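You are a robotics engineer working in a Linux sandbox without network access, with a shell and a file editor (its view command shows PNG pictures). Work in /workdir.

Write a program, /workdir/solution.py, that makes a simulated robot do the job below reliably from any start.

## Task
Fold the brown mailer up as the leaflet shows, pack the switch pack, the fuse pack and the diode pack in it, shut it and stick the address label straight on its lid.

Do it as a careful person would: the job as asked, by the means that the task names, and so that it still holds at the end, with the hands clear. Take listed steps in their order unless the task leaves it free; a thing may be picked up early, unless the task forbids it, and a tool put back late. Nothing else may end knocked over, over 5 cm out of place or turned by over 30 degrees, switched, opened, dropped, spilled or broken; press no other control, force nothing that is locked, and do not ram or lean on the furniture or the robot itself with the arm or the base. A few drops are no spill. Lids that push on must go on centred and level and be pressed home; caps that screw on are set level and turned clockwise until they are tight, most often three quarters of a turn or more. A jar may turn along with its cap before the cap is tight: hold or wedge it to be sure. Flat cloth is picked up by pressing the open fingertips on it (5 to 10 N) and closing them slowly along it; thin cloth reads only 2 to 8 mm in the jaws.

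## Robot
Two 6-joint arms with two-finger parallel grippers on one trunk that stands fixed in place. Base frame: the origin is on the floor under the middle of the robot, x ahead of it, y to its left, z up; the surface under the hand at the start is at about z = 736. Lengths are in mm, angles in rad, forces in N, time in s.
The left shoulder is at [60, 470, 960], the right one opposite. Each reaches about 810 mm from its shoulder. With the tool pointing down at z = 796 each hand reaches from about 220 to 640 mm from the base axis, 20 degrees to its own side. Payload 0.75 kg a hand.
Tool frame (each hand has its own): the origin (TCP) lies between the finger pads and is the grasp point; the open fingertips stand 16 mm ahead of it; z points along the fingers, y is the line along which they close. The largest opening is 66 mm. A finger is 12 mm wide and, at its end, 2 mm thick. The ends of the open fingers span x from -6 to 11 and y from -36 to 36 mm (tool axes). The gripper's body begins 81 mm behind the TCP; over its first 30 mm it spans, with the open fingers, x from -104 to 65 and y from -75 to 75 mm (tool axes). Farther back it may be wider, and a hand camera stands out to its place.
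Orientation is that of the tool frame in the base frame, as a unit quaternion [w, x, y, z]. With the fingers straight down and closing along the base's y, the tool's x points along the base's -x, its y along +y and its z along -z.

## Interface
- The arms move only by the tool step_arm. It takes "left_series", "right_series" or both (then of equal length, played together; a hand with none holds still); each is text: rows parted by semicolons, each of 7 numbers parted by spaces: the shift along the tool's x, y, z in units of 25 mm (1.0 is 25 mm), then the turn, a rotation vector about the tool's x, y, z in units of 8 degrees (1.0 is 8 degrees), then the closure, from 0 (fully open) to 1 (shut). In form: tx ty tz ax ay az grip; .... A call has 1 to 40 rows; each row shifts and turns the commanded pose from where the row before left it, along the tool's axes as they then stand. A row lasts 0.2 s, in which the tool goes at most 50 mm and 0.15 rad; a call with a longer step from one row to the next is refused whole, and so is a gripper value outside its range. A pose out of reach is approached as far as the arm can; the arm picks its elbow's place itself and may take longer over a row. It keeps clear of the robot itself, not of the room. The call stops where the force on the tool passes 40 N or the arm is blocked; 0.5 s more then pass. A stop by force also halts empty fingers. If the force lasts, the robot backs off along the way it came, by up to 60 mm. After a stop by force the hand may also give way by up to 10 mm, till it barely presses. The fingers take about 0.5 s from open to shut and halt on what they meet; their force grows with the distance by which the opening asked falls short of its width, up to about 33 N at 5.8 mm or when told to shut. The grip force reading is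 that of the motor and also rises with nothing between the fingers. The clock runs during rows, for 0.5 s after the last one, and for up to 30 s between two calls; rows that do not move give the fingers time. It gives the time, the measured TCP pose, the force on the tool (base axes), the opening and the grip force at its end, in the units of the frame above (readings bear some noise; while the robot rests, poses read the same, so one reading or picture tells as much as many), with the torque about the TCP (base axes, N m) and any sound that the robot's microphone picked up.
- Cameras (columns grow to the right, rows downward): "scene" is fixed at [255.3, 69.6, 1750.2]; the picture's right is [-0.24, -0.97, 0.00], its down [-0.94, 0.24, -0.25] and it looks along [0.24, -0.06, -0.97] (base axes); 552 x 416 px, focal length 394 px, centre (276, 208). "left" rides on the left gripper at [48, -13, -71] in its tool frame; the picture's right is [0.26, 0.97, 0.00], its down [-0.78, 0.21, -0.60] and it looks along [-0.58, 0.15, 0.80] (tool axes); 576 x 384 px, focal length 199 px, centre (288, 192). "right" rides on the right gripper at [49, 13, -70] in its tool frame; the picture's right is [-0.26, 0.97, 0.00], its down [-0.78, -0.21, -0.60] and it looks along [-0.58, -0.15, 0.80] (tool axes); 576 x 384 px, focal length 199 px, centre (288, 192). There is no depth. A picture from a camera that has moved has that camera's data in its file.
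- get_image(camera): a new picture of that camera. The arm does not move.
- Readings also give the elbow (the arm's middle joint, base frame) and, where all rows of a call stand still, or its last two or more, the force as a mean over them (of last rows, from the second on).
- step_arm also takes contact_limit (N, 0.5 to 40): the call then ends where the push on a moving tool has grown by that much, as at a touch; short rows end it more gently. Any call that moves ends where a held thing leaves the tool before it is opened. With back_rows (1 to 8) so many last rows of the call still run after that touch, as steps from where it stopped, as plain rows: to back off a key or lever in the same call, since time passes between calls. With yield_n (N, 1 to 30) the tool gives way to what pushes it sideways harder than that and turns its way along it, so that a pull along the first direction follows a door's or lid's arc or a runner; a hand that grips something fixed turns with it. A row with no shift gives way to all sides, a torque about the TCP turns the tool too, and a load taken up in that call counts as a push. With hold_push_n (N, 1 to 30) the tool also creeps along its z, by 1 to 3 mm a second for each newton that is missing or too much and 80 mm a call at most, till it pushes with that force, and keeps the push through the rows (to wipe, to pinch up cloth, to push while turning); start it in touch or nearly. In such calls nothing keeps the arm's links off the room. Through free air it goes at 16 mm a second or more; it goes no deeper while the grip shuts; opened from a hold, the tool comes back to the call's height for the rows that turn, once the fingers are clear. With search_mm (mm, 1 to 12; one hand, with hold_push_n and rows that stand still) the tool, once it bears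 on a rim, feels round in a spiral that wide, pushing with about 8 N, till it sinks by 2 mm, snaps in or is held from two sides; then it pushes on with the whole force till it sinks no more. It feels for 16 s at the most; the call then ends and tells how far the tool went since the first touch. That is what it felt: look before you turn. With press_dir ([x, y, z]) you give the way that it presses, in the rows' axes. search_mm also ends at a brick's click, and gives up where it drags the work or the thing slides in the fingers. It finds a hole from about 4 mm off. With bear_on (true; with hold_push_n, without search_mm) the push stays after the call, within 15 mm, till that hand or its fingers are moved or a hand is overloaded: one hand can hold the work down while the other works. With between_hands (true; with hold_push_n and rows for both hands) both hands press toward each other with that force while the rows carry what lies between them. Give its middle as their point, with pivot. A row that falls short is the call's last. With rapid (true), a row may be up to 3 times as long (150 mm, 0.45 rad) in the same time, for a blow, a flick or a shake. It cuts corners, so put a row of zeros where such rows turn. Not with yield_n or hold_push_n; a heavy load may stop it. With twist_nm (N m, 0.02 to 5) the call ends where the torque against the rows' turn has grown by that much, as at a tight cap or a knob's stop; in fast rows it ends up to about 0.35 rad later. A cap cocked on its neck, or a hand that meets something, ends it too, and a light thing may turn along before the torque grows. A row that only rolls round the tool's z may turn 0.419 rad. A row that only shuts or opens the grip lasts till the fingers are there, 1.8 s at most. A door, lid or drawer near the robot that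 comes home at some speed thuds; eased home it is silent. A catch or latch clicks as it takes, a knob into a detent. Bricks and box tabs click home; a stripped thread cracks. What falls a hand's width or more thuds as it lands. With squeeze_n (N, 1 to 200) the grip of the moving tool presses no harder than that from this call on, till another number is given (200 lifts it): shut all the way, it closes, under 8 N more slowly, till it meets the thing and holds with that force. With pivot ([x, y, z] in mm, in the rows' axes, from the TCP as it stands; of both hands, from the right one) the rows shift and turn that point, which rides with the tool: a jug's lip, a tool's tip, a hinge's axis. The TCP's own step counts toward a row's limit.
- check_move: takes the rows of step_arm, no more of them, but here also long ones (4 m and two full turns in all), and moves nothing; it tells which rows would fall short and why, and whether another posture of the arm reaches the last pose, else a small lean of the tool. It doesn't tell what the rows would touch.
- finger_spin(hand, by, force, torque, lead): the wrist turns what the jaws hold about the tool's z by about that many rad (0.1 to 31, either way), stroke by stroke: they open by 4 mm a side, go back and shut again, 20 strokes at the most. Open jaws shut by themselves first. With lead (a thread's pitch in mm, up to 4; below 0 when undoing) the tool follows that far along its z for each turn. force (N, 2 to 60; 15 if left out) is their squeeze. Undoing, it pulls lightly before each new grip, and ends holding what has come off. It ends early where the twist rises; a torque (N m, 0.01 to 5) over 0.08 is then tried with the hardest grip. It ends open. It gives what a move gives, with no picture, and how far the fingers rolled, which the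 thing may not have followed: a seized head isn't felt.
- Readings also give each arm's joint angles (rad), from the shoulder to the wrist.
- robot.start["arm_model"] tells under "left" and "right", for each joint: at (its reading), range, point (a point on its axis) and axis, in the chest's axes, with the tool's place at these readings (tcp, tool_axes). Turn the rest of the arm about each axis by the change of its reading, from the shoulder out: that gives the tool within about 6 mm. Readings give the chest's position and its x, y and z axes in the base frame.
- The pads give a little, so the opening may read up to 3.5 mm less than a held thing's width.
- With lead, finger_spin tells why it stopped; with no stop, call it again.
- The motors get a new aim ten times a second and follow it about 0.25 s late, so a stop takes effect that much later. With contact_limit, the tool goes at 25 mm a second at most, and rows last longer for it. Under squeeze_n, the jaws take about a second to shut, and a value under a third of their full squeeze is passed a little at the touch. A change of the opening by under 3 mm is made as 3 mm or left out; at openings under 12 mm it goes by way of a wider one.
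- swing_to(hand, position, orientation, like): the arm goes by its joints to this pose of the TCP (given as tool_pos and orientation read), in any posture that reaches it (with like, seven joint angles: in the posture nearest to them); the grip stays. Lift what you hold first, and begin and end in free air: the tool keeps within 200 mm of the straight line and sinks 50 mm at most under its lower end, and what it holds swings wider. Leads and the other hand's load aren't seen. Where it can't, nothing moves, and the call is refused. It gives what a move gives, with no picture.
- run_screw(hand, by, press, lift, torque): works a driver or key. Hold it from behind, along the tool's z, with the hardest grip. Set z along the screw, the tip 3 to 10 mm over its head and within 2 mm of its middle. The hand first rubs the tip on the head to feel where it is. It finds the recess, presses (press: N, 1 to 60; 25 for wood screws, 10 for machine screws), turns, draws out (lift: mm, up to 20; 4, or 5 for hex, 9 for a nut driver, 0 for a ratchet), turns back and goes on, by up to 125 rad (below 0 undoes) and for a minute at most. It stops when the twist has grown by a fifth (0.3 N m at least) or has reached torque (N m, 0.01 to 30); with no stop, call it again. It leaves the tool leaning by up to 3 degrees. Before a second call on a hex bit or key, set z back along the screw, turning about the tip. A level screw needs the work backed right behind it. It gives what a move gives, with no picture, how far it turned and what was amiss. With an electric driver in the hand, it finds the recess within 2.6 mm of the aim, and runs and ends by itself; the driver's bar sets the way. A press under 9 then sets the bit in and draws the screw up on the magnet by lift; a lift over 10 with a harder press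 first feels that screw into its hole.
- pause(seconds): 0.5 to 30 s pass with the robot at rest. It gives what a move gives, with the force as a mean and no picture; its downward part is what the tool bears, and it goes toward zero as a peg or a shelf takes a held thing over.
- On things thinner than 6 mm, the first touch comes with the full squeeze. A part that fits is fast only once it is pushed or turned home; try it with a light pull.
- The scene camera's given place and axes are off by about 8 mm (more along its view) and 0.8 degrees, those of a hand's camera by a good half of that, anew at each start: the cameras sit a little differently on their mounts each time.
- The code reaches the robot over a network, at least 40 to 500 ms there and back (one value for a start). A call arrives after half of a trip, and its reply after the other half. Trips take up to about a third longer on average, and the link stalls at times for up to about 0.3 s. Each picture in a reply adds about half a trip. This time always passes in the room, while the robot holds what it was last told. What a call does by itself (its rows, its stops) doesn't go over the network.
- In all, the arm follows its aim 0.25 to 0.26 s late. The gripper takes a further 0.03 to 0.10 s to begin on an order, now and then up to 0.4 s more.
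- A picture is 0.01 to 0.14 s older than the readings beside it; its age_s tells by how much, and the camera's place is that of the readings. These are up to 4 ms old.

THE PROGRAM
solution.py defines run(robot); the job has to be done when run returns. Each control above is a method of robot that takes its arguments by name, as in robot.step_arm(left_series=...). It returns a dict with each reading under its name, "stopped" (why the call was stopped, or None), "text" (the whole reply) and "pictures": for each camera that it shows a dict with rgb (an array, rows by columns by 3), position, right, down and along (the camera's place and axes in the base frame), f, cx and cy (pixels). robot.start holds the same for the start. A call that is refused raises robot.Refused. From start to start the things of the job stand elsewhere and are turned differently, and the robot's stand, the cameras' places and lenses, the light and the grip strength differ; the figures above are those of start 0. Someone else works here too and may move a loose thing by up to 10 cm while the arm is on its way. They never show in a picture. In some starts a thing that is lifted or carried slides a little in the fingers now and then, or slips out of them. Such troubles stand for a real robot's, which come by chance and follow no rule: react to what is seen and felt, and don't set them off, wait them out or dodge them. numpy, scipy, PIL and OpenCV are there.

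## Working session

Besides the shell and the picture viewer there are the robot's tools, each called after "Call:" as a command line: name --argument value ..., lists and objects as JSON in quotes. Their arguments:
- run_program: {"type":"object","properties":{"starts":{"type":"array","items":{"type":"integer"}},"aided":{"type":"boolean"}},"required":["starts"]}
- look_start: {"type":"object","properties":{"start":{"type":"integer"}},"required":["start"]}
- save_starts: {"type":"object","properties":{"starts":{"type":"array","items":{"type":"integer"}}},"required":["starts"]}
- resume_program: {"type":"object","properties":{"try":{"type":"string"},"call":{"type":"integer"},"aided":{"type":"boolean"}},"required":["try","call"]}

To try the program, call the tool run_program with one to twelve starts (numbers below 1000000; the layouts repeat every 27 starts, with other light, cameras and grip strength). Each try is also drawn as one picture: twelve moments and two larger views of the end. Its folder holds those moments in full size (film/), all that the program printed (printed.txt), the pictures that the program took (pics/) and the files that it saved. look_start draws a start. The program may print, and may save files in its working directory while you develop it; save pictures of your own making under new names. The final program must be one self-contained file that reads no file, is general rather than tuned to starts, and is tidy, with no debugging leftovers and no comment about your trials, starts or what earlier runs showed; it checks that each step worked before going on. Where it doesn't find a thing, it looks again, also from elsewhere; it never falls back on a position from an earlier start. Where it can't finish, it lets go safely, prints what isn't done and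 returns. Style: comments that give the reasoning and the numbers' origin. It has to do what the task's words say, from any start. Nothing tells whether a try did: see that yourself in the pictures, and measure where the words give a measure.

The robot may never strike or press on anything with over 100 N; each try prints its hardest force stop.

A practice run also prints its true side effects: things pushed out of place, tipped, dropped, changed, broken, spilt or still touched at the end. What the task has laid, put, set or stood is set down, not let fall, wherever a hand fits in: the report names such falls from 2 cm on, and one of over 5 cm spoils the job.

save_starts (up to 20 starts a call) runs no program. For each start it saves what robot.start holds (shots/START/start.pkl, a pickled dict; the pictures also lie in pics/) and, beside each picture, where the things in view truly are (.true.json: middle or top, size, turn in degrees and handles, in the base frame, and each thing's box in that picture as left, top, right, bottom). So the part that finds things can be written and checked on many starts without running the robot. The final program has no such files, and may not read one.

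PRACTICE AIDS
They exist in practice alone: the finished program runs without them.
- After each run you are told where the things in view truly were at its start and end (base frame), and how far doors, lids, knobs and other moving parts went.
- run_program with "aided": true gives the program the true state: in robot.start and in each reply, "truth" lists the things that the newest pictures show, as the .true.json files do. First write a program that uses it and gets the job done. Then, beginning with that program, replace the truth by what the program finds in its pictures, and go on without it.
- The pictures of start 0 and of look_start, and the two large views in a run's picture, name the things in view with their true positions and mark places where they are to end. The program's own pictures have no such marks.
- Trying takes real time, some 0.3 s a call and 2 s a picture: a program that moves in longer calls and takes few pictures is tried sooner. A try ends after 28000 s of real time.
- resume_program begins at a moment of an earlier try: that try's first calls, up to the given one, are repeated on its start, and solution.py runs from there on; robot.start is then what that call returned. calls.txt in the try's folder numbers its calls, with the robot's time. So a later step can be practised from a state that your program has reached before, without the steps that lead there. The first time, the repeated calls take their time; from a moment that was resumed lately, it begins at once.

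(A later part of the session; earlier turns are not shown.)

```bash
cd /workdir && cat src/65_handling.py src/70_folding.py src/75_packing.py src/80_job.py; cat dev/hooks.py dev/aid.py dev/mock.py dev/t_pick.py
```

```text
# ---------------------------------------------------------------------------
# Handling the mailer
# ---------------------------------------------------------------------------

# Card grips the table about as hard as it is pressed on it, and a fingertip grips card a little better.
DRAGGING_FORCE = 13.0


class Handler(Bench):
    def keys(self, part):
        """A part's keys in the room, for the mailer as it is known now."""
        pose = self.mailer.pose if part.stroke.anchor is None else part.stroke.anchor
        return [key._replace(tool=pose @ key.tool, push=rotate(pose, key.push))
                for key in part.stroke.single(part.way, self.shape)]

    def path(self, part, keys):
        path = Path(part.arm)
        for key in keys:
            path.line(key.tool, key.speed, fingertip(part.stroke.ways.finger[part.way], key.gap), key.gap, key.push)
            path.wait(key.wait)
        return path

    def approach(self, parts):
        """Bring the hands to their first keys.  Tells whether the mailer is still as it was."""
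        firsts = {part.arm: self.keys(part)[0] for part in parts}
        self.travel({**{arm: (PARKED, OPEN) for arm in self.rig.arms},
                     **{arm: (arm.solve(key.tool), key.gap) for arm, key in firsts.items()}})
        before = self.mailer
        self.look(*firsts)
        return (Stations.apart(before.pose, self.mailer.pose) < 12
                and all(abs(before.angles[name] - self.mailer.angles[name]) < 10 for name in NAMES))

    def engage(self, task, later=(), together=0):
        """Make ready for a task.  Gives the arms' parts."""
        parts = self.arrange(task, later, together)
        if not self.approach(parts):
            raise Setback('the mailer has moved')
        return parts

    def arrange(self, task, later=(), together=0):
        """Slide the mailer, if need be, to where the task and later ones can be done."""
        goal, shunned = None, []
        for _ in range(14):
            cost, parts = cast_task(self.room, self.rig.arms, task, self.mailer.pose)
            later, tasks = itertools.tee(later)
            if cost > 7 or goal is not None or any(cast_task(self.room, self.rig.arms, other, self.mailer.pose)[0] > 7
                                                   for other in itertools.islice(tasks, together)):
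                stations = Stations(self.room, self.rig.arms, self.mailer, shunned)
                arrived = goal is not None and Stations.apart(stations.start, stations.poses[goal]) < 14
                if goal is None or stations.effort[goal] == np.inf or (arrived and not parts):
                    later, tasks = itertools.tee(later)
                    goal = stations.best_for(itertools.chain([task], tasks), self.random)
                if not parts or Stations.apart(stations.start, stations.poses[goal]) > 14:
                    track = stations.track(goal)
                    if not self.slide(track):
                        goal, shunned = None, shunned + [track[:3][-1]]
                    continue
            return parts
        raise Setback('the mailer does not get to where it can be worked on')

    def reach_in(self, *parts):
        """The first two keys of a stroke are free of the card, so the aim can be corrected there."""
        for k, within in enumerate((4.0, 2.0)):
            self.rig.move(*[self.path(part, [self.keys(part)[k]]).wait() for part in parts])
            self.rig.settle(*[part.arm for part in parts], within=within)

    def take_hold(self, *parts):
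        """Go as far as the third key.  The arms are stiff: if a push is to have the force meant,
        it has to be reckoned from the height at which the tip truly came to rest."""
        self.reach_in(*parts)
        self.rig.move(*[self.path(part, [self.keys(part)[2]]) for part in parts])
        pushing = [part.arm for part in parts if part.arm.push.any()]
        for arm in pushing:
            arm.trim[:3] = 0
        self.rig.move(*[Path(arm).by(Z * (apply(arm.tool(), TIP) - apply(arm.tool(arm.q), TIP))) for arm in pushing])

    def lift_off(self, *arms, gap=None):
        """Take the load off where the hands are, open them if a gap is given, and draw them back."""
        self.rig.move(*[Path(arm).through([arm.joints()], push=NO_PUSH).wait(gap=gap).wait(0.6 if gap else 0).by(8 * Z, 40)
                        .line(shift(25 * Z) @ arm.tool() @ shift(-20 * Z)) for arm in arms])

    def slide(self, track):
        """Slide the mailer along the track as far as one hold allows.  Tells whether there was a hold."""
        carry, parts, track = self.hold_for(track)
        if parts and self.approach(parts):
            carry(parts, np.concatenate([[self.mailer.pose], track[1:]]))
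            self.look(*[part.arm for part in parts])
        return bool(parts)

    def hold_for(self, track):
        """The hold with which the mailer gets farthest: how it is used, its parts and its stretch of the track."""
        arms, shape = self.rig.arms, self.shape
        holds = [(self.tow, Task([stroke]), [arm], track) for stroke in handles(shape) for arm in arms[::-1]]
        if len(lying_spots(shape)):
            both = Task([pressing(shape, lying_spots(shape), push=-DRAGGING_FORCE * Z)] * 2, lambda a, b: np.where(norm(a - b) > DRAG_SPREAD, 0, np.inf))
            # One fingertip, near the centre of mass, can shift the blank but not turn it.
            straight = np.r_[True, np.cumprod(abs(wrap(yaw_of(track[1:]) - yaw_of(track[1]))) < 5) > 0]
            holds += [(self.drag, both, arms, track)] + [
                (self.drag, Task([pressing(shape, [(0, 80 if shape.angles['bottom'] > 5 else 25, CARD)], push=-DRAGGING_FORCE * Z)]), [arm], pose_of(track[0, :3, :3], track[straight, :3, 3]))
                for arm in arms]
        holds = [hold for hold in holds if not any(arm.laden for arm in hold[2])]
        costs = [[holding_costs(self.room, *part, poses) for part in zip(users, task.strokes)] for _, task, users, poses in holds]
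        for limit, least in ((5, min(len(track), 4)), (20, 2)):
            for count, ((carry, task, users, poses), cost) in itertools.product(range(len(track), least - 1, -1), zip(holds, costs)):
                if count <= len(poses) and Stations.apart(poses[0], poses[count - 1]) > 12:
                    cost, parts = pair_up(users, task, [c[count - 1] for c in cost], poses[:count][::-3])
                    if cost < limit:
                        return carry, parts, poses[:count]
        return None, None, track

    def drag(self, parts, track):
        """Drag the blank by the friction of fingertips, looking after every few steps whether it still follows."""
        self.take_hold(*parts)
        holds = {arm: inverse(track[0]) @ arm.tool(arm.q) for arm, _, _ in parts}
        poses = Stations.in_steps(track, 10)
        for first in range(0, len(poses) - 1, 6):
            leg, paths = poses[first:first + 7], [Path(arm) for arm in holds]
            for path, hold in zip(paths, holds.values()):
                for q, ahead in zip(path.arm.solve(leg[1:] @ hold), unit(np.diff(apply(leg @ hold, TIP), axis=0))):
                    path.through([q], push=DRAGGING_FORCE * (0.5 * ahead - Z))
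            self.rig.move(*paths)
            self.mailer = self.mailer.at(leg[-1])
            self.look(*holds)
            if max(norm(apply(self.mailer.pose @ hold, TIP) - apply(arm.tool(), TIP)) for arm, hold in holds.items()) > 14:
                break
        self.lift_off(*holds)

    def tow(self, parts, track):
        """Take the mailer along by a flap.  That is lifted a little, so that the arm's sag does not press it on the table."""
        (part,), rig = parts, self.rig
        arm, keys = part.arm, self.keys(part)
        self.reach_in(part)
        tools = Stations.in_steps(track, 14) @ inverse(track[0]) @ keys[2].tool
        rig.move(self.path(part, keys[2:3]).by(4 * Z, 20).through(arm.solve(shift(4 * Z) @ tools)).by(-4 * Z, 20))
        self.mailer = self.mailer.at(track[-1])
        rig.move(self.path(part, self.keys(part)[3:]))

    def recover(self):
        """After a setback: let go, get clear and look afresh."""
        for arm in self.rig.arms:
            tip = apply(arm.tool(), TIP)
            if self.mailer.distance(tip) < arm.gap / 2 + 10 or tip[2] < self.rig.table_z + 40:
                self.lift_off(arm, gap=max(arm.gap, 20 * (tip[2] > self.rig.table_z + 20)))
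        self.park()
        self.look()

    def perform(self, parts, lift=0):
        """Make the first part's stroke while the other hand, if it has a part, holds the mailer."""
        worker, *holders = parts
        self.take_hold(*holders)
        holds = [self.keys(holder)[2] for holder in holders]
        for hold in holds:
            self.mailer = self.mailer.bent(hold.shape.angles)
            self.look(worker.arm)
        if lift:
            self.rig.move(*[Path(holder.arm).wait(push=NO_PUSH).by(lift * Z, 40) for holder in holders])
        self.take_hold(worker)
        if lift:
            self.rig.move(*[Path(holder.arm).by(-lift * Z, 30).wait(0.4, push=hold.push) for holder, hold in zip(holders, holds)])
        keys = self.keys(worker)
        found = worker.arm.tool(worker.arm.q) @ inverse(keys[2].tool)
        self.rig.move(self.path(worker, [key._replace(tool=found @ key.tool) for key in keys[3:]]))
        for holder in holders:
            self.lift_off(holder.arm, gap=holder.stroke.keys[0].gap)
# ---------------------------------------------------------------------------
# The folds
# ---------------------------------------------------------------------------

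UPPER_ROLLS = (90, 135, 180, 225, 270)


def on_card(xs, ys):
    return [(sign * x, y, CARD) for sign in BOTH for x in xs for y in ys]


def out_of_line(across, limit):
    """A push that is far to one side of the hold spins the blank or twists it up."""
    return lambda a, b: ((a - b) @ across / limit) ** 4


def tip_up(shape):
    """With the back wall held down, all that lies before it is one long lever."""
    first, last = ({'bottom': angle, 'back wall': angle, 'front wall': 8} for angle in (32, 92))
    return Task([raising(shape, 'front wall', (-50, -25, 25, 50), first, 1.8, 9, [last]),
                 pressing(shape, on_card((10, 35, 60), (70, 78)), [last], -18 * Z - 4 * Y)], out_of_line(X, 45))


# A crease springs back by nearly half, so a wall is folded until its ears meet the sides, and held there.
WALL_CREASE = 138


def fold_front_wall(shape):
    """Take the front wall while the blank is tipped up, set the bottom down and bend the wall against the table."""
    goals = {'bottom': 0, 'front wall': max(shape.slope('front wall'), 55)}, {'front wall': WALL_CREASE}, {'front wall': 88}
    return Task([pinching(shape, 'front wall', spots_on('front wall', 42, (-55, -28, 28, 55), MID), goals, 12, carried_by('back wall'))])


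def fold_back_wall(shape):
    """The finger starts high on the lid and slides toward its hinge, so as not to break that one."""
    ways = all_ways(spots_on('lid', 85, (-58, -25, 25, 58)), np.arange(30, 151, 15), (15, 22, 30, 42),
                    UPPER_ROLLS, follows=(20, 36, 52, 68))
    stroke = sweeping(shape, 'lid', ways, 'back wall', WALL_CREASE + 5, 20, 85, ['front wall'], slide=-50 * Y, force=3)
    holder = pressing(shape, on_card([140], (-25, 0, 25)), [{'back wall': a} for a in (120, 145)], 3 * Y - 20 * Z)
    return Task([stroke, holder], out_of_line(X, 90))


def holding_front(shape, side, places=(-28, -45, -62), slope=91, toward=0.0):
    """A pinch on the front wall, at one of these distances from its middle toward the side that is worked on."""
    spots = [(SIDES[side] * x, -94, MID) for x in places]
    return pinching(shape, 'front wall', spots, push=toward * SIDES[side] * X - 12 * Z, upright={'front wall': slope})


EAR_CREASE = 146


def fold_back_ear(shape, side):
    """The wing stands over this ear, so the hand comes from the side and soon ducks in front of the wing.
    It pushes low down, where it hardly bends the wall."""
    name, sx = f'{side} back ear', SIDES[side]
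    ways = all_ways([(118 * sx, 69, 0)], 90 - sx * np.array([60, 70, 80, 90]), (35, 40, 45, 50, 56), ALL_ROUND, follows=(15, 25, 35, 45))
    return Task([sweeping(shape, name, ways, name, EAR_CREASE, 10, 82, [name], haste=2.7, variants=[{'back wall': 92}]),
                 holding_front(shape, side)])


def fold_front_ear(shape, side):
    """This ear is open from above, so the flank of the fingers can push its top edge round."""
    name = f'{side} front ear'
    ways = all_ways([(114 * SIDES[side], -104.5, 0)], ALL_ROUND[::2], (66, 78), ALL_ROUND[::2])
    return Task([sweeping(shape.bent({'front wall': 91}), name, ways, name, EAR_CREASE, 6, 84, [name, f'{side} back ear'], heel=16),
                 holding_front(shape, side)])


def side_panels(side):
    return [f'{side} {part}' for part in ('outer wall', 'wall top', 'inner wall')]


def side_angles(side, *angles):
    return dict(zip(side_panels(side), angles))


def crease_top(shape, side):
    """Of the two creases at a side's top, the outer one has to be the softer, or the tab stays above its slot.
    It is broken while the front ear still sticks out and keeps the outer wall flat."""
    _, top, inner = side_panels(side)
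    return Task([scooping(shape, inner, SIDES[side] * np.array([20, 30]), top, 122, 50),
                 holding_front(shape, side, (20, 35, -20), 85, 2)], lift=TIPPING)


def holding_back(shape, side):
    """A pinch on the far wing, which keeps the back wall upright."""
    wing = f'{opposite(side)} wing'
    return pinching(shape, wing, spots_on(wing, 30, SIDES[side] * np.array([4, 14]), MID), push=-5 * Z,
                    upright={'back wall': 87, 'lid': shape.angles['lid'] + 2})


ROLL = (((0, 134, 0), 37, 8, 48), ((22, 117, 0), 36, 13, 50), ((45, 96, 0), 35, 15, 54), ((70, 76, 0), 38, 15, 54),
        ((90, 74, 0), 44, 15, 54), ((90, 82, 0), 62, 17, 52), ((90, 92, 14), 78, 22, 50), ((90, 92, 38), 90, 31, 45),
        ((90, 92, 58), 90, 43, 34), ((90, 85, 80), 90, 48, 23), ((90, 90, 90), 88, 48, 10))


def roll_side(shape, side):
    """The ears fit under a side's top only while the walls are upright, and the back wall sinks under the lid's weight.
    So the first side is only set up at first, and rolled in when the other hand is free to hold that wall."""
    flat, first = shape.angles[f'{side} outer wall'] < 22, not shape.locked(opposite(side))
    stages = ROLL[2:] if not flat else ROLL[:5] + ROLL[3:1:-1] if first else ROLL
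    holder = holding_back(shape, side) if first and not flat else holding_front(shape, side, (-20, -35, -50), 86, 2)
    return Task([rolling(holder.keys[2].shape, side_panels(side), range(-28, 29, 4), stages), holder], lift=TIPPING * flat)


def fold_wing(shape, side):
    """A wing goes into the box only if it stands square, and for that it has to be doubled right over."""
    name = f'{side} wing'
    ways = astride(name, spots_on(name, 40, [SIDES[side] * -6]), SIDES[side] * np.arange(0, 51, 10), [40], finger=1)
< truncated lines 274-290 >
...-------------
# The packs and the label
# ---------------------------------------------------------------------------
# A grip is the tool's pose in the frame of a thing, which lies in the middle
# of its top.  Grips take the place of the axes in a stroke's ways.

# The packs end side by side, with their length along the box's y.  A finger is 23 mm thick at the
# height of the rim, so the outer two are set down short of their places and pushed apart afterwards.
PACK_PLACES = {'switch pack': -27.0, 'diode pack': 29.0, 'fuse pack': 2.0}
# Where the leaflet has the label, on the outside of the lid.
LABEL_PLACE = turn(X, 180, (0, 82, 0)) @ shift(18 * X)


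def grips(spots, azimuths, elevations, rolls):
    ways = all_ways(spots, azimuths, elevations, rolls)
    return ways._replace(axes=placed(ways.axes, TIP, ways.spot), finger=np.where(ways.axes[:, 2, 1] > 0, -1, 1))


def pack_grips():
    """Across the pack, leaning along it: in the box the hand has to lean away from the lid."""
    return grips([(x, 0, -10) for x in (-14, -7, 0, 7, 14)], [180], (67, 71, 75, 79, 83), [0])


def label_grips():
    """On the edge that overhangs the feeder.  At a lower slope than this the hand would meet the table."""
    ways = grips([(x, -14, 0) for x in (-26, 0, 26)], np.arange(-150, -29, 15), [13], (90, 270))
    return some(ways, abs(ways.spot[:, 0] + 34 * ways.axes[:, 0, 2]) < 13)


def taking(pose, table_z, ways, width, away):
    """Pick up a thing of this width and leave in this direction (in the thing's frame)."""
    anchor = shift(table_z * Z)
    pose = inverse(anchor) @ pose

    def keys_for(shape, ways):
        around = Key(pose @ ways.axes, width + 22, shape, speed=30)
        held = around._replace(gap=max(width - 8, 0), wait=1.4)
        clear = held._replace(tool=pose @ shift(away) @ ways.axes, wait=0.0)
        return [backed_off(around, 55, 5), backed_off(around, 18, 0), around, held, clear, backed_off(clear, 0, 40)]

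    return Stroke(Mailer(shift(1e4 * X)), ways, keys_for, anchor=anchor)


def placing(shape, name, ways):
    """Set a pack down in the box.  The fingers open toward the middle, where there is more room."""
    width, place = PACKS[name][1], lying(PACK_PLACES[name], 4, CARD + PACK_HEIGHT, 90)
    walls = ['front wall', *(f'{side} {part}' for side in SIDES for part in ('wall top', 'inner wall'))]

    def keys_for(shape, ways):
        down = Key(place @ ways.axes, width - 8, shape, walls[1:], 20, -4 * Z, 0.2)
        free = down._replace(tool=shift(-0.1 * PACK_PLACES[name] * X) @ down.tool, gap=width + 7, push=NO_PUSH, wait=0.8)
        return [backed_off(down, 45, 45), backed_off(down, 0, 22), down, free, backed_off(free, 0, 20)._replace(speed=40), backed_off(free, 45, 45)]

    return Stroke(shape, ways, keys_for)


def spreading(shape):
    """The shut fingers go down between the two outer packs and open until the third fits in."""
    width, place = PACKS['fuse pack'][1], lying(PACK_PLACES['fuse pack'], 4, CARD + PACK_HEIGHT, 90)

    def keys_for(shape, ways):
        down = Key(place @ ways.axes, 0, shape, speed=20)
        spread = [down._replace(gap=gap) for gap in np.linspace(12, width + 3, 5)]
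        out = down._replace(gap=width - 8, wait=0.4)
        return [backed_off(down, 45, 45), backed_off(down, 0, 18), down, *spread, spread[-1]._replace(wait=0.6), out, backed_off(out, 45, 45)]

    ways = pack_grips()
    return Stroke(shape, some(ways, ways.spot[:, 0] == 0), keys_for)


def laying(shape, grip):
    """Lay the label on the lid, far edge first, so steeply that the lower finger clears the box.  Then let go and slide
    that finger out.  Upside down the label is as straight, but it is better if it reads like the print on the lid."""
    def keys_for(shape, ways):
        place = shape.frame['lid'] @ LABEL_PLACE @ turn(Z, ways.follow)
        across = np.cross(Z, unit(ways.axes[0, :3, 2] * LEVEL))
        down = Key(place @ shift(4 * Z) @ turn(across, 14, ways.spot) @ ways.axes, 0, shape, NAMES, 12, wait=0.4)
        free = down._replace(tool=down.tool @ shift(-7 * np.outer(ways.finger, Y)), gap=14.0)
        out = free._replace(tool=shift(-30 * unit(free.tool[:, :3, 2] * LEVEL)) @ free.tool, wait=0.0)
        return [backed_off(down, 0, 50), backed_off(down, 0, 26), down, free, out, backed_off(out, 50, 20)]

    ways = some(grip, [0, 0])
    return Stroke(shape, ways._replace(follow=np.array([0, 180]), cost=np.array([0.0, 3.0])), keys_for)
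# ---------------------------------------------------------------------------
# The job
# ---------------------------------------------------------------------------

Pick = namedtuple('Pick', 'arm grip spared')


class Job(Handler):
    def taking(self, name, ways):
        if name == 'label':
            return taking(self.label, self.rig.table_z, ways, 0, 14 * Z - 12 * Y)
        return taking(self.packs[name], self.rig.table_z, ways, PACKS[name][1], 10 * Z)

    def picks(self, name, ways):
        """The arms and grips with which a thing can be picked up, the best first, and the room that they take."""
        stroke = self.taking(name, ways)
        costs = np.array([way_costs(self.room, arm, stroke, stroke.anchor[None])[0] for arm in self.rig.arms])
        for arm, way in zip(*np.unravel_index(cheapest(costs.ravel(), costs.size), costs.shape)):
            arm = self.rig.arms[arm]
            yield Pick(arm, some(stroke.ways, [way]), swept_balls(arm, stroke, way, stroke.anchor))
# ---- development hooks (not part of the final program) ----
import pickle, time, os, sys, traceback, json
np.set_printoptions(suppress=True, linewidth=220, precision=1)
SHORT={'bottom':'tip','front wall':'F','back wall':'B','right front ear':'RFe','right back ear':'RBe','left front ear':'LFe','left back ear':'LBe','right outer wall':'Ro','right wall top':'Rt','right inner wall':'Ri','left outer wall':'Lo','left wall top':'Lt','left inner wall':'Li','lid':'lid','right wing':'Rw','left wing':'Lw','tuck':'tuck'}
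def tname(n): return 'brown mailer '+{'tuck':'tuck flap','right wing':'right lid wing','left wing':'left lid wing'}.get(n,n)
def astr(A): return ' '.join(f'{SHORT[k]}{v:.0f}' for k,v in A.items() if k in SHORT and abs(v)>1.5)
B=None
class Spy:
    def __init__(s,robot,n=0):
        s.r=robot; s.start=robot.start; s.Refused=robot.Refused; s.n=n; s.truth={}; s.fresh={}; s.f=open('log.txt','w',buffering=1); s.pk=open('log.pkl','wb'); s.t=0; s.t0=time.time(); s.note(robot.start)
        global SPY; SPY=s
    def note(s,r):
        s.fresh={t['name']:t for t in r.get('truth') or []}; s.truth.update(s.fresh); s.t=r.get('time',s.t)
    def __getattr__(s,k):
        if k.startswith('__'): raise AttributeError(k)
        def call(**kw):
            r=getattr(s.r,k)(**kw); s.n+=1; s.note(r)
            e={a:b for a,b in r.items() if a!='pictures'}; e.update(n=s.n,call=k,camera=kw.get('camera'),cmd=B and {a.name:(a.sent,a.q,a.sense,a.push,a.zero,a.trim,a.foot,a.mount) for a in B.rig.arms},mailer=B and B.mailer and (B.mailer.pose,B.mailer.angles),true=(s.truth.get('brown mailer'),s.angles()))
            pickle.dump(e,s.pk); s.pk.flush()
            if r.get('stopped'): log('STOP',r['stopped'][:150])
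            for l in r.get('text','').split('\n'):
                if 'heard' in l or 'short' in l: log('  >>',l[:200])
            return r
        return call
    def angles(s):
        A={n:s.truth[tname(n)]['now'] for n in NAMES if tname(n) in s.truth}; t=s.truth.get('brown mailer',{}).get('tilt',0)
        return dict(A,bottom=t*(t>12))
    def tstr(s):
        m=s.truth.get('brown mailer')
        return (f"M{[int(v) for v in m['centre']]}/{m['yaw']:.0f}/{m['tilt']:.0f} " if m else '')+astr(s.angles())
def log(*a): print(SPY.n,f'{SPY.t:.0f}s',*a,file=SPY.f)
def save(b,tag):
    rig=b.rig
    st=dict(n=SPY.n,truth=SPY.truth,arms=[dict(a.__dict__) for a in rig.arms],rig={k:v for k,v in rig.__dict__.items() if k not in('robot','left','right','arms')},
            pose=b.mailer.pose,angles=b.mailer.angles,room=b.room.__dict__,rest={k:v for k,v in b.__dict__.items() if k not in('rig','mailer','room')})
    import gzip; pickle.dump(st,gzip.open(f'state_{SPY.n}.gz','wb',1)); log('SAVED',tag)
def load(b):
    """resume: find the saved state whose readings equal robot.start"""
    import gzip,glob
    me=os.getcwd().split('_')[-1]
    for f in [os.environ['STATE']] if 'STATE' in os.environ else [f for f in open('/workdir/dev/resume.txt').read().split() if f.split('/')[0].split('_')[-1]==me]:
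        st=pickle.load(gzip.open(f'/workdir/runs/{f}.gz' if '/' in f else f'/workdir/mock/{f}.gz'))
        if all(norm(np.subtract(st['arms'][0]['reply'][k],SPY.start[k]))<3 for k in('left_tool_pos','right_tool_pos')) and abs(st['arms'][0]['reply']['time']-SPY.start['time'])<10: break
    else: raise SystemExit('no state matches')
    SPY.n=st['n']; SPY.truth={**st['truth'],**SPY.truth}
    for a,d in zip(b.rig.arms,st['arms']): a.habits=np.zeros((2,6)); a.laden=False; a.__dict__.update(d)
    b.rig.clicks=0; b.rig.__dict__.update(st['rig']); b.mailer=Mailer(st['pose'],st['angles']); b.room=Room.__new__(Room); b.room.__dict__.update(st['room']); b.__dict__.update(st['rest'])
def ps(p): return f'({p[0,3]:.1f},{p[1,3]:.1f})/{yaw_of(p):.1f}'
def wstr(p):
    w=p.stroke.ways; a=w.axes[p.way]; z=-a[:3,2]; az=heading(z); el=np.degrees(np.arcsin(np.clip(z[2],-1,1))); r=-yaw_of(inverse(leaning(az,el,0))@a)%360
    return f'{p.arm.name[0].upper()}@{w.spot[p.way].round().astype(int).tolist()} az{az:.0f} el{el:.0f} r{r:.0f} f{w.follow[p.way]}'.replace(', ',',')
def tipm(b,arm,finger=0,gap=OPEN): return apply(inverse(b.mailer.pose)@arm.tool(),fingertip(finger,gap))
def fm(b,arm): return rotate(inverse(b.mailer.pose),arm.reading('wrist_force')).round()
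def trace(cls,name,show):
    f=getattr(cls,name)
    def g(self,*a,**k):
        r=f(self,*a,**k); t=show(self,r,*a,**k)
        if t: log(name,t)
        return r
    setattr(cls,name,g)
_view=Rig.view
def _aided_view(self,arm=None):
    v=_view(self,arm)
    if B.mailer is not None: B.mailer=B.mailer.bent(SPY.angles())
    return v
Rig.view=_aided_view
LAST=[0]; OUT=[{}]
def show_look(b,r,*a):
    t=SPY.tstr().replace(', ',',')
    if t!=LAST[0] and not any(x.push.any() for x in b.rig.arms): LAST[0]=t; return f'{ps(b.mailer.pose)} {t}'
trace(Bench,'look',show_look)
trace(Handler,'drag',lambda b,r,parts,track:ps(track[-1]))
trace(Handler,'engage',lambda b,r,*a:' '.join(map(wstr,r)))
def begin(robot,cls):
    global B
    if robot.start['time']>1:
        B=b=cls.__new__(cls); b.rig=Rig.__new__(Rig); b.rig.robot=Spy(robot); b.rig.left,b.rig.right=b.rig.arms=[Arm.__new__(Arm) for _ in range(2)]; load(b)
    else:
        B=b=cls(Spy(robot))
        b.rig.move(*[Path(a).through(joint_line(a.q,PARKED)) for a in b.rig.arms])
        log('scatter',b.calibrate(),ps(b.mailer.pose),b.rig.table_z,SPY.tstr()); save(b,'cal')
    return b
def run(robot):
    try: main(robot)
    except Exception: log(' < '.join(f'{f.name}:{f.lineno}' for f in traceback.extract_tb(sys.exc_info()[2])[::-1]),repr(sys.exc_info()[1]))
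    raise SystemExit('test')
trace(Handler,'tow',lambda b,r,parts,track:wstr(parts[0])+ps(track[-1]))
def steps(b,STEPS,tries=2):
    for i,(t,tog,out,done) in enumerate(STEPS):
      for k in range(tries+1):
        if done(b.mailer.angles): break
        if k==tries: return
        def later():
            s=b.shape.bent(out)
            for t,_,o,_ in STEPS[i+1:]: yield t(s); s=s.bent(o)
        OUT[0]=out; task=t(b.shape); log('step',i,[len(k.ways.cost) for k in task.strokes])
        try:
            parts=b.engage(task,later(),tog)
            save(b,''); b.perform(parts,task.lift); b.look(*[p.arm for p in parts]); save(b,'')
        except Setback as e: log('SETBACK',i,e); b.recover()
    log('DONE')
def fine(name,rows=8):
    """log the true angles every few rows of this method"""
    f=getattr(Handler,name)
    def g(b,*a,**k):
        global CALL_ROWS
        CALL_ROWS=rows; take=Rig.take; seen=[SPY.angles()]; o=[]
        def t(s,r):
            take(s,r); A=SPY.angles(); d={n:v for n,v in A.items() if abs(v-seen[0].get(n,0))>2.5}
            if d: seen[0].update(d); m=SPY.truth['brown mailer']; o.append(' '.join(f'{SHORT[k]}{v:.0f}' for k,v in d.items())+(f" T{m['tilt']:.0f}" if m['tilt']>1.5 else ''))
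        Rig.take=t
        try: return f(b,*a,**k)
        finally:
            CALL_ROWS=40; Rig.take=take
            if o: log(name,'|'.join(o))
    setattr(Handler,name,g)
"""dry run of solution.py from a saved state, without physics or pictures: python3 dev/mock.py [state]"""
import sys,os,gzip,pickle; sys.path.insert(0,'/workdir')
os.makedirs('/tmp/mock',exist_ok=True); os.chdir('/tmp/mock')
import solution as S, numpy as np
f=sys.argv[1] if len(sys.argv)>1 else open('/workdir/dev/resume.txt').read().split()[0]
st=pickle.load(gzip.open(f'/workdir/runs/{f}.gz' if '/' in f else f'/workdir/mock/{f}.gz'))
d='/tmp/mock/'+f.replace('/','_'); os.makedirs(d,exist_ok=True); os.chdir(d)
os.environ['STATE']=f
class R:
    start=st['arms'][0]['reply']; Refused=KeyError
def move(self,*paths,**k):
    for p in paths:
        if p.rows:
            for r in p.rows: p.arm.command(r)
    S.SPY.t+=.2*max([len(p.rows) for p in paths],default=0)+1; S.SPY.n+=1
S.Rig.move=move; S.Rig.settle=lambda *a,**k:None; S.Rig.pause=lambda *a:None; S.Arm.joints=lambda s:s.q
S.Bench.look=lambda s,*a,**k:None; S.MOCK=True; S.save=lambda *a:None
_perf=S.Handler.perform
def after(f):
    def g(b,parts,*a,**k):
        keys=b.keys(parts[0]); A=dict(b.mailer.angles); r=f(b,parts,*a,**k)
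        b.mailer=b.mailer.bent({**A,**S.OUT[0]}); b.rig.clicks=sum(map(b.mailer.locked,S.SIDES))
        return r
    return g
S.Handler.perform=after(_perf)
try: S.run(R)
except SystemExit: pass
print(open('log.txt').read(),end='')
import sys,os,gzip,pickle; sys.path[:0]=['/workdir','/workdir/dev']
from solution import *; import solution as S
def bench(f):
    st=pickle.load(gzip.open(f'/workdir/runs/{f}.gz' if '/' in f else f'/workdir/mock/{f}.gz')); os.environ['STATE']=f; os.chdir('/tmp')
    class R: start=st['arms'][0]['reply']; Refused=KeyError
    return begin(R,Job)
if __name__=='__main__':
  tray=Mailer().bent({n:90 for n in NAMES if 'wall' in n or 'ear' in n}).bent({'front wall':89})
  for n in PACKS: w=placing(tray,n,pack_grips()).ways; print(n,[(int(s[0]),round(np.degrees(np.arcsin(-a[2,2]))),round(float(c),1)) for s,a,c in zip(w.spot,w.axes,w.cost)])
  print(spreading(tray).ways.cost)
  for s in range(27):
    b=bench(str(s)); o=[]
    for n in PACKS:
        w=placing(tray,n,pack_grips()).ways; t=''
        for yaw in (0,180):
            b.packs[n]=b.packs[n]@turn(Z,yaw); t+=''.join(sorted({p.arm.name[0] for p in b.picks(n,w)}))+'/'
        o.append(t)
    print(s,*o,ps(b.label),*[f'{p.arm.name[0]}{heading(-p.grip.axes[0,:3,2])+90:.0f}' for p in b.picks('label',label_grips())][:7])
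```

```bash
cd /workdir && cat src/55_strokes.py; tail -22 src/70_folding.py
```

```text
# ---------------------------------------------------------------------------
# Strokes: what a hand does, told in the mailer's frame
# ---------------------------------------------------------------------------
# A stroke can be made in many ways, with the hand leaning this way or that.
# All of them are worked out together, so that the arms can take their pick.

DOWN = turn(Y, 180)
BOTH = (1, -1)
ALL_ROUND = np.arange(0, 360, 15)
TIPPING = 28.0  # lifting the front wall by that much leaves room for a fingertip under the sides

# axes: the tool's orientation.  spot: where it touches, on the flat blank.  finger: the
# one that touches (+-1, along the tool's y).  follow: the share of a panel's turn that the tool makes too.
Ways = namedtuple('Ways', 'axes spot finger follow cost')
# A pose on a stroke, for each way.  shape is how the mailer is bent by then;
# the hand has to be clear of all its panels but those named in touching.
Key = namedtuple('Key', 'tool gap shape touching speed push wait', defaults=((), 60.0, NO_PUSH, 0.0))


def leaning(azimuth, elevation, roll):
    """The orientation that has the wrist in this direction from the tip.  At roll 180
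    the big camera is uppermost; at 90 the finger +1 is, at 270 the finger -1."""
    return turn(Z, azimuth) @ turn(Y, 90 - np.asarray(elevation)) @ DOWN @ turn(Z, -np.asarray(roll))


def all_ways(spots, azimuths, elevations, rolls, fingers=(1,), follows=(0,)):
    spot, azimuth, elevation, roll, finger, follow = map(np.array, zip(*itertools.product(
        spots, azimuths, elevations, rolls, fingers, follows)))
    return Ways(leaning(azimuth, elevation, roll), spot.astype(float), finger, follow, np.zeros(len(spot)))


def some(ways, index):
    return Ways(*(values[index] for values in ways))


def fingertip(finger, gap):
    return TIP + np.multiply.outer(finger, Y) * gap / 2


def touching(axes, finger, gap, point, toward):
    """The tool pose in which the fingertip's corner that leads in this direction is at the point."""
    lead = np.clip(8 * rotate(inverse(axes), toward), -1, 1)
    return placed(axes, fingertip(finger, gap) + lead * (np.ptp(TIP_X) / 2, 0 if gap else 1.5, 0), point)


def backed_off(key, back=30.0, up=12.0):
    return key._replace(tool=shift(up * Z) @ key.tool @ shift(-back * Z), speed=100.0, push=NO_PUSH, wait=0.0)


class Stroke:
    """The ways in which keys_for(shape, ways) leaves the hand clear of table and mailer.
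    The first two keys are free of the card; the third touches it or takes hold.
    Each of the variants gives other angles that some hinges may take meanwhile.
    A stroke with an anchor is told in that frame, and does not move with the mailer."""

    def __init__(self, shape, ways, keys_for, variants=(), anchor=None):
        self.keys_for, self.anchor = keys_for, anchor
        keys = keys_for(shape, ways)
        room, alive = np.full((2, len(ways.cost)), np.inf), np.arange(len(ways.cost))
        varied = [key._replace(shape=key.shape.bent(angles)) for key in keys[2:] for angles in variants]
        for key in keys[len(keys) // 2:] + keys[:len(keys) // 2] + varied:
            hand = hand_balls(key.gap)
            balls = moved_balls(key.tool[alive], hand)
            gaps = np.minimum(key.shape.distance(balls[..., :3], [n for n in NAMES if n not in key.touching]) - hand[:, 3],
                              1.5 * (balls[..., 2] - hand[:, 3]))
            # The farther from the tips, the less sure is a ball's place relative to the card.
            # The first key is reached at speed and before a close look.
            shares = (gaps - 10) / 6 if key is keys[0] else (gaps + 1) / (np.minimum(0.17 * (TIP_Z - hand[:, 2]), 20) + 1)
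            room[:, alive] = np.minimum(room[:, alive], [part.min(1) for part in np.split(shares, [20], 1)])
            alive = alive[room[:, alive].min(0) > 0.3]
        # A finger that brushes the card does less harm than the hand's body.
        self.ways = some(ways._replace(cost=ways.cost + [2, 5] @ np.maximum([[1.0], [1.25]] - room, 0) ** 2), alive)
        self.keys = [key._replace(tool=key.tool[alive]) for key in keys]

    def thinned(self, count):
        """A copy with no more than that many ways, cheap ones by preference."""
        kept = np.argsort(self.ways.cost + np.random.default_rng(0).uniform(0, 3, len(self.ways.cost)))[:count]
        thin = copy.copy(self)
        thin.ways, thin.keys = some(self.ways, kept), [key._replace(tool=key.tool[kept]) for key in self.keys]
        return thin

    def single(self, index, shape):
        """The keys of one way, for the mailer's shape as it is known now."""
        return [key._replace(tool=key.tool[0]) for key in self.keys_for(shape, some(self.ways, [index]))]


def pressing(shape, spots, variants=(), push=-18 * Z):
    """The shut fingertips come down on one of these spots (in the mailer's frame)."""
    def keys_for(shape, ways):
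        on = Key(touching(ways.axes, 1, 0, ways.spot, -Z), 0, shape, speed=12, push=push, wait=0.2)
        return [backed_off(on, 20, 25), backed_off(on, 0, 6), on]

    ways = all_ways(spots, ALL_ROUND[::2], (43, 54, 68), (90, 135, 180, 225, 270))
    return Stroke(shape, ways, keys_for, variants)


def flap_length(name):
    panel = PANELS[name]
    return ((panel.outline - panel.hinge[:2]) @ panel.outward[:2]).max()


def spots_on(name, out, along, z=0.0):
    """Points of the blank that far out from a panel's hinge and along it; z = 0 is the underside."""
    panel = PANELS[name]
    return [panel.hinge * LEVEL + o * panel.outward + a * hinge_axis(name) + z * Z
            for o in np.atleast_1d(out) for a in along]


def astride(name, spots, skews, pitches=(0,), finger=-1):
    """Ways in which the hand points at a flat panel's hinge from outside, with a finger toward each face.
    The upper (1) or the lower (-1) finger does the work.  follow is how far the hand is pitched up about the hinge."""
    outward = PANELS[name].outward
    ways = all_ways(spots, heading(outward) + np.array(skews), [0], (90, 270), follows=pitches)
    return ways._replace(finger=finger * np.sign(ways.axes[:, 2, 1]), cost=3 + 3 * ways.axes[:, :3, 2] @ outward)


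def on_the_way(shape, goals, step=18.0):
    """The shapes from this one through each of the goals, no more than a step apart in the sum of their angles."""
    shapes = [shape]
    for goal in goals:
        start = shapes[-1]
        count = int(sum(abs(angle - start.angles[n]) for n, angle in goal.items()) / step) + 1
        shapes += [start.bent({n: start.angles[n] + (angle - start.angles[n]) * k / count for n, angle in goal.items()})
                   for k in range(1, count + 1)]
    return shapes


def raising(shape, name, along, goal, lift, shove, then=()):
    """Raise a flap that lies flat to the goal, at one of these places along its cut edge, which takes the force lift.
    If further goals are given, the finger lets go, slips under the flap and carries it on to them.

    No finger gets under card on a table.  But a steep finger that stands on the table and presses its pad
    against the cut edge carries it up by friction.  The blank yields to that push, and the arm falls back
    by some mm now and then; so the finger goes on shoving the blank toward the other hand while it rises."""
    outward, axis = PANELS[name].outward, hinge_axis(name)

    def keys_for(shape, ways):
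        def key(bent, out, up=0.0, pitch=ways.follow, overlap=0.0, push=NO_PUSH, **more):
            frame = np.eye(4) if bent is shape else bent.frame[name]
            point = apply(frame, ways.spot - overlap * outward) + out * outward + up * Z
            return Key(touching(turn(axis, pitch) @ ways.axes, ways.finger, OPEN, point, -Z), OPEN, bent, (name,),
                       push=rotate(frame, push), **more)

        press, shapes = -shove * outward, on_the_way(shape, [goal], 13)[1:]
        near = key(shape, 5, 6)
        keys = [backed_off(near, 20, 15), near, key(shape, 3.5, push=-4 * Z, speed=12, wait=0.2),
                key(shape, 0, push=press / 4 - 3 * Z, speed=8), key(shape, -2, push=press - 2 * Z, speed=4, wait=0.4)]
        keys += [key(bent, -2 - 8 * k / len(shapes), push=press + lift * Z, speed=25) for k, bent in enumerate(shapes, 1)]
        keys.append(key(shapes[-1], 10, 5))
        if then:
            keys += [key(shape, 10, 12, 48), key(shape, -6, 6, 48, 14)]
            keys += [key(bent, -6, 0, 48, 16, speed=100) for bent in on_the_way(shape, then, 36)[1:]]
            keys += [keys[-3], keys[-5]]
        return keys + [backed_off(keys[-1], 25, 10)]

    ways = astride(name, spots_on(name, flap_length(name), along, 0.6), (-24, -12, 0, 12, 24), (66, 74, 82))
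    return Stroke(shape, ways._replace(cost=6 * ways.cost + (ways.follow < 70)), keys_for)


def under_edge(shape, name, ways, axes, face, gap=OPEN):
    """The tool pose in which a finger bears on a flap's underside with its tip at the way's spot; or, while
    the finger's face (given as a direction toward the tip) leans over the flap, with that face on the flap's edge."""
    panel, frame = PANELS[name], shape.frame[name]
    overlap = flap_length(name) - (ways.spot - panel.hinge) @ panel.outward
    face = rotate(inverse(frame), face)
    lean = np.maximum(np.arctan2(-face[:, 2], -face @ panel.outward), 0)[:, None]
    point = ways.spot + overlap[:, None] * ((1 - np.cos(lean)) * panel.outward - np.sin(lean) * Z)
    return touching(axes, ways.finger, gap, apply(frame, point), frame[:3, 2])


def tipped(shape):
    """How the mailer hangs when its front wall is lifted by TIPPING."""
    angle = np.degrees(np.arcsin(TIPPING / flap_length('bottom')))
    return shape.bent({'bottom': angle, 'front wall': 90 - angle})


def scooping(shape, name, along, hinge, goal, rest):
    """A finger slips under a flap while the mailer is tipped, and bends the hinge to the goal and back to rest."""
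    outward, axis = PANELS[name].outward, hinge_axis(name)

    def keys_for(shape, ways):
        def key(angle, **more):
            bent, pitch = shape.bent({hinge: angle}), turn(axis, 36 + ways.follow * angle)
            return Key(under_edge(bent, name, ways, pitch @ ways.axes, rotate(pitch, -outward)), OPEN, bent, (name, hinge), **more)

        under = Key(touching(key(0).tool, ways.finger, OPEN, ways.spot + 10 * outward + 6 * Z, -Z), OPEN, tipped(shape), (name,), 40)
        near = under._replace(tool=shift(20 * outward) @ under.tool)
        arc = [key(angle) for angle in (*np.linspace(20, goal, 6), (goal + rest) / 2, rest)]
        return [backed_off(near, 20, 15), near, under, *arc, backed_off(arc[-1])]

    spots = spots_on(name, flap_length(name) - 20, along)
    return Stroke(shape, astride(name, spots, range(-36, 37, 12), (0, 0.12, 0.25)), keys_for)


def rolling(shape, names, along, stages):
    """Take the corner of a flap that is bent to an L between the fingers.  The lower finger slips under its
    foot while the mailer is tipped and sets that upright; then the hand swings over the top and shuts.
    Last it tilts inward, which shears the inner wall down and its tab into the slot.
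    A stage gives the hinges' angles, the hand's pitch, how far the finger reaches past the corner, and the opening."""
    foot = names[0]
    outward, axis = PANELS[foot].outward, hinge_axis(foot)
    sandwich = [*names, *(n for n in NAMES if n.endswith('ear'))]

    def keys_for(shape, ways):
        def key(angles, pitch, depth, gap, **more):
            bent = shape.bent(dict(zip(names, angles)))
            point = apply(bent.frame[foot], ways.spot - depth * (outward + max(-cosd(pitch), 0) * Z))
            return Key(placed(turn(axis, pitch) @ ways.axes, fingertip(ways.finger, gap), point), gap, bent, sandwich, **more)

        arc = [key(*stage, speed=60 if stage[1] < 90 else 14) for stage in stages]
        near = backed_off(arc[0], 20, 0)
        if arc[0].shape.angles[foot] == 0:
            # The hand comes nearly shut, so that the upper finger meets the flap low down, and near the front, where that is lifted most.
            near = key(stages[0][0], 44, -60, 18)._replace(shape=shape)
            near, arc[0] = (k._replace(tool=shift(7 * Z - (ways.spot + 22) * Y) @ k.tool, shape=tipped(k.shape)) for k in (near, arc[0]))
        angles, _, depth, gap = stages[-1]
        if sum(angles) < 270:
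            return [backed_off(near, 15, 10), near, *arc, backed_off(arc[-1], 45, 0)]
        shut, tilted = (key(angles, pitch, depth, gap, speed=14, wait=1.0)._replace(gap=0.0) for pitch in (87, 100))
        off = arc[-1]._replace(gap=30.0, speed=60)
        return [backed_off(near, 15, 10), near, *arc, shut, *2 * [tilted, tilted._replace(gap=30.0, wait=0.6)], off, backed_off(off, 85, 0)]

    return Stroke(shape, astride(foot, spots_on(foot, flap_length(foot), along), range(-36, 37, 4)), keys_for)


def doubling(shape, name, ways, goals, dwell):
    """Fold a flap over toward its parent, from the side of the fold: one finger pushes it round through these goals,
    the other stays just behind the parent.  follow is how far the hand turns."""
    base = PANELS[name].parent

    def keys_for(shape, ways):
        def key(bent):
            left = goals[-1][name] - bent.angles[name]
            frame = bent.frame[base] @ turn(hinge_axis(name), -np.clip(0.6 * left - 6, 0, ways.follow))
            axes, across = frame @ ways.axes, frame[:, :3, 2]
            height = apply(inverse(bent.frame[base]) @ bent.frame[name], ways.spot[0])[2]
            gap = np.clip(height / (across[0] @ bent.frame[base][:3, 2]), 0, OPEN)
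            return Key(under_edge(bent, name, ways, axes, axes[:, :3, 2] - FINGER_TAPER * across, gap), gap, bent, (name, base), 30)

        arc = [key(bent) for bent in on_the_way(shape, goals, 24)]
        near = backed_off(arc[0], 8, 0)
        # The finger that pushed gives way to the flap; the other stays.
        off = arc[-1]._replace(tool=arc[-1].tool @ shift(np.outer(ways.finger, Y) * (OPEN - arc[-1].gap) / 3 - 8 * Z), gap=OPEN)
        return [backed_off(near), near, *arc[:-1], arc[-1]._replace(wait=dwell), off, backed_off(off, 65, 0)._replace(speed=50)]

    return Stroke(shape, ways, keys_for)


def shutting(shape, stages):
    """Take the corner of lid and tuck flap between the fingertips and lead both through these pairs of angles.
    Then the front finger swings clear, and the other presses the lid home."""
    def keys_for(shape, ways):
        def key(lid, tuck, pitch, gap, inset, **more):
            bent = shape.bent({'lid': lid, 'tuck': tuck})
            tool = placed(turn(X, -pitch) @ ways.axes, fingertip(ways.finger, gap), ways.spot - inset * Y)
            return Key(bent.frame['lid'] @ tool, gap, bent, ('lid', 'tuck'), **{'speed': 35, **more})

        # Either tip bears this far from the corner, as long as the hand opens wide enough.
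        insets = [min(40, 29 / cosd(tuck / 2)) for _, tuck in stages]
        arc = [key(lid, tuck, 90 - tuck / 2, 2 * inset * cosd(tuck / 2) + CARD * sind(tuck / 2), inset)
               for (lid, tuck), inset in zip(stages, insets)]
        home = [key(stages[-1][0] + 3, 104, 58, OPEN, 36), key(79, 98, 70, OPEN, 30), key(90, 90, 80, OPEN, 26)]
        near = backed_off(arc[0], 8, 0)
        return [backed_off(near), near, *arc, *home, home[-1]._replace(push=-14 * Z, wait=2.0), backed_off(home[-1], 60)]

    return Stroke(shape, astride('tuck', spots_on('tuck', 0, (-30, 0, 30)), range(-40, 41, 10)), keys_for)


def sweeping(shape, name, ways, hinge, goal, dwell, rest, rubbing, haste=1.0, slide=NO_PUSH, force=0.0, heel=0.0, variants=()):
    """The shut fingers push a panel's underside until the hinge is bent to the goal, dwell, and ease off to rest.
    Meanwhile the hand tips about the mailer's x, haste times faster than the panel, and its tips slide on the panel.
    They bear with their very end, or with their flank as far back as heel."""
    def keys_for(shape, ways):
        now = shape.angles[hinge]

        def key(angle, off=0.0, out=True):
            bent, share = shape.bent({hinge: angle}), (angle - now) / (goal - now)
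            frame = bent.frame[name]
            axes = turn(X, ways.follow * min(haste * share, 1)) @ ways.axes
            point = apply(frame, ways.spot + (min(1.5 * share, 1) if out else 1) * slide - (off + FINGER_TAPER * heel) * Z)
            return Key(touching(axes, 1, 0, point, frame[:3, 2]) @ shift(heel * Z), 0, bent, rubbing,
                       push=force * share * (not off) * frame[:3, 2])

        arc = [key(angle) for angle in np.linspace(now, goal, 9)[1:]]
        home = [key(angle, out=False) for angle in np.linspace(goal, rest, 4)[1:-1]] + [key(rest, 6, False)]
        return [backed_off(key(now, 20), 40), key(now, 6), *arc[:-1], arc[-1]._replace(wait=dwell), *home, backed_off(home[-1])]

    return Stroke(shape, ways, keys_for, variants)


def pinching(shape, name, spots, goals=(), dwell=0.0, rubbing=(), push=NO_PUSH, upright=()):
    """Take a flap by its faces, lead it through these goals, dwelling at the last but one, and let go.
    No second hand is needed: the table takes the hinge's moment under the rest of the blank."""
    def keys_for(shape, ways):
        def key(bent, gap=0.0, **more):
            return Key(bent.frame[name] @ placed(ways.axes, TIP, ways.spot), gap, bent, (name, *rubbing), **more)

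        # The hand cannot lie flatter than 38 degrees; a lower flap is scooped up by the closing fingers.
        lack = max(38 - shape.slope(name), 0)
        held = shape.bent({name: shape.angles[name] + lack})
        keys = [key(held, min(32 + 1.6 * lack, OPEN))._replace(shape=shape, touching=()),
                key(held.bent(upright), speed=30, wait=1.0, push=push)]
        for goal in goals:
            if goal is goals[-1]:
                keys[-1] = keys[-1]._replace(wait=keys[-1].wait + dwell)
            keys += map(key, on_the_way(keys[-1].shape, [goal])[1:])
        keys.append(key(keys[-1].shape, 36 if goals else keys[0].gap, wait=0.6))
        return [backed_off(keys[0], 40, 5), *keys, backed_off(keys[-1], 40, 5)]

    return Stroke(shape, astride(name, spots, np.arange(-50, 51, 12.5)), keys_for)


def handles(shape):
    """The pinches by which the mailer can be towed."""
    grips = {'front wall': spots_on('front wall', 42, (-55, -28, 28, 55), MID)}
    for side in SIDES:
        if shape.locked(side):
            grips[f'{side} outer wall'] = spots_on(f'{side} outer wall', 45, (-25, 0, 25), 4.8)
        elif shape.slope(f'{side} outer wall') < 10:
            grips[f'{side} inner wall'] = spots_on(f'{side} inner wall', 42, (-28, 0, 28), MID)
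    return [pinching(shape, name, spots) for name, spots in grips.items() if shape.slope(name) > 16]


def fold_wing(shape, side):
    """A wing goes into the box only if it stands square, and for that it has to be doubled right over."""
    name = f'{side} wing'
    ways = astride(name, spots_on(name, 40, [SIDES[side] * -6]), SIDES[side] * np.arange(0, 51, 10), [40], finger=1)
    # Until the finger pushes along the lid, that gives way, and the box tips a little; 20 degrees stand for both.
    goals = {name: shape.angles[name] + 14, 'lid': 20}, {name: 100, 'lid': 14}, {name: 160, 'lid': shape.angles['lid']}
    return Task([doubling(shape, name, ways, goals, 3.0), holding_front(shape, side, (20, -28, -55), 89)])


def crease_tuck(shape):
    """The tuck flap is only started, so that it keeps its spring and holds the lid shut."""
    return Task([pinching(shape, 'tuck', spots_on('tuck', 36, (-30, 0, 30), MID), ({'tuck': 100}, {'tuck': 55}), 2)])


def shut_lid(shape):
    """Bent square, the tuck flap would come down on the front wall; it clears that from 107 degrees on."""
    lid, tuck = shape.angles['lid'], shape.angles['tuck']
    stages = [(lid, angle) for angle in np.linspace(tuck, 120, 5)] + [(angle, 120) for angle in np.linspace(lid, 64, 6)[1:]]
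    tops = [(sx * 80.5, y, 66.5) for sx in BOTH for y in (-30, -10, 10)]
    return Task([shutting(shape, stages), pressing(shape, tops, [{'lid': a} for a in (30, 60, 90)], -14 * Z)])
```

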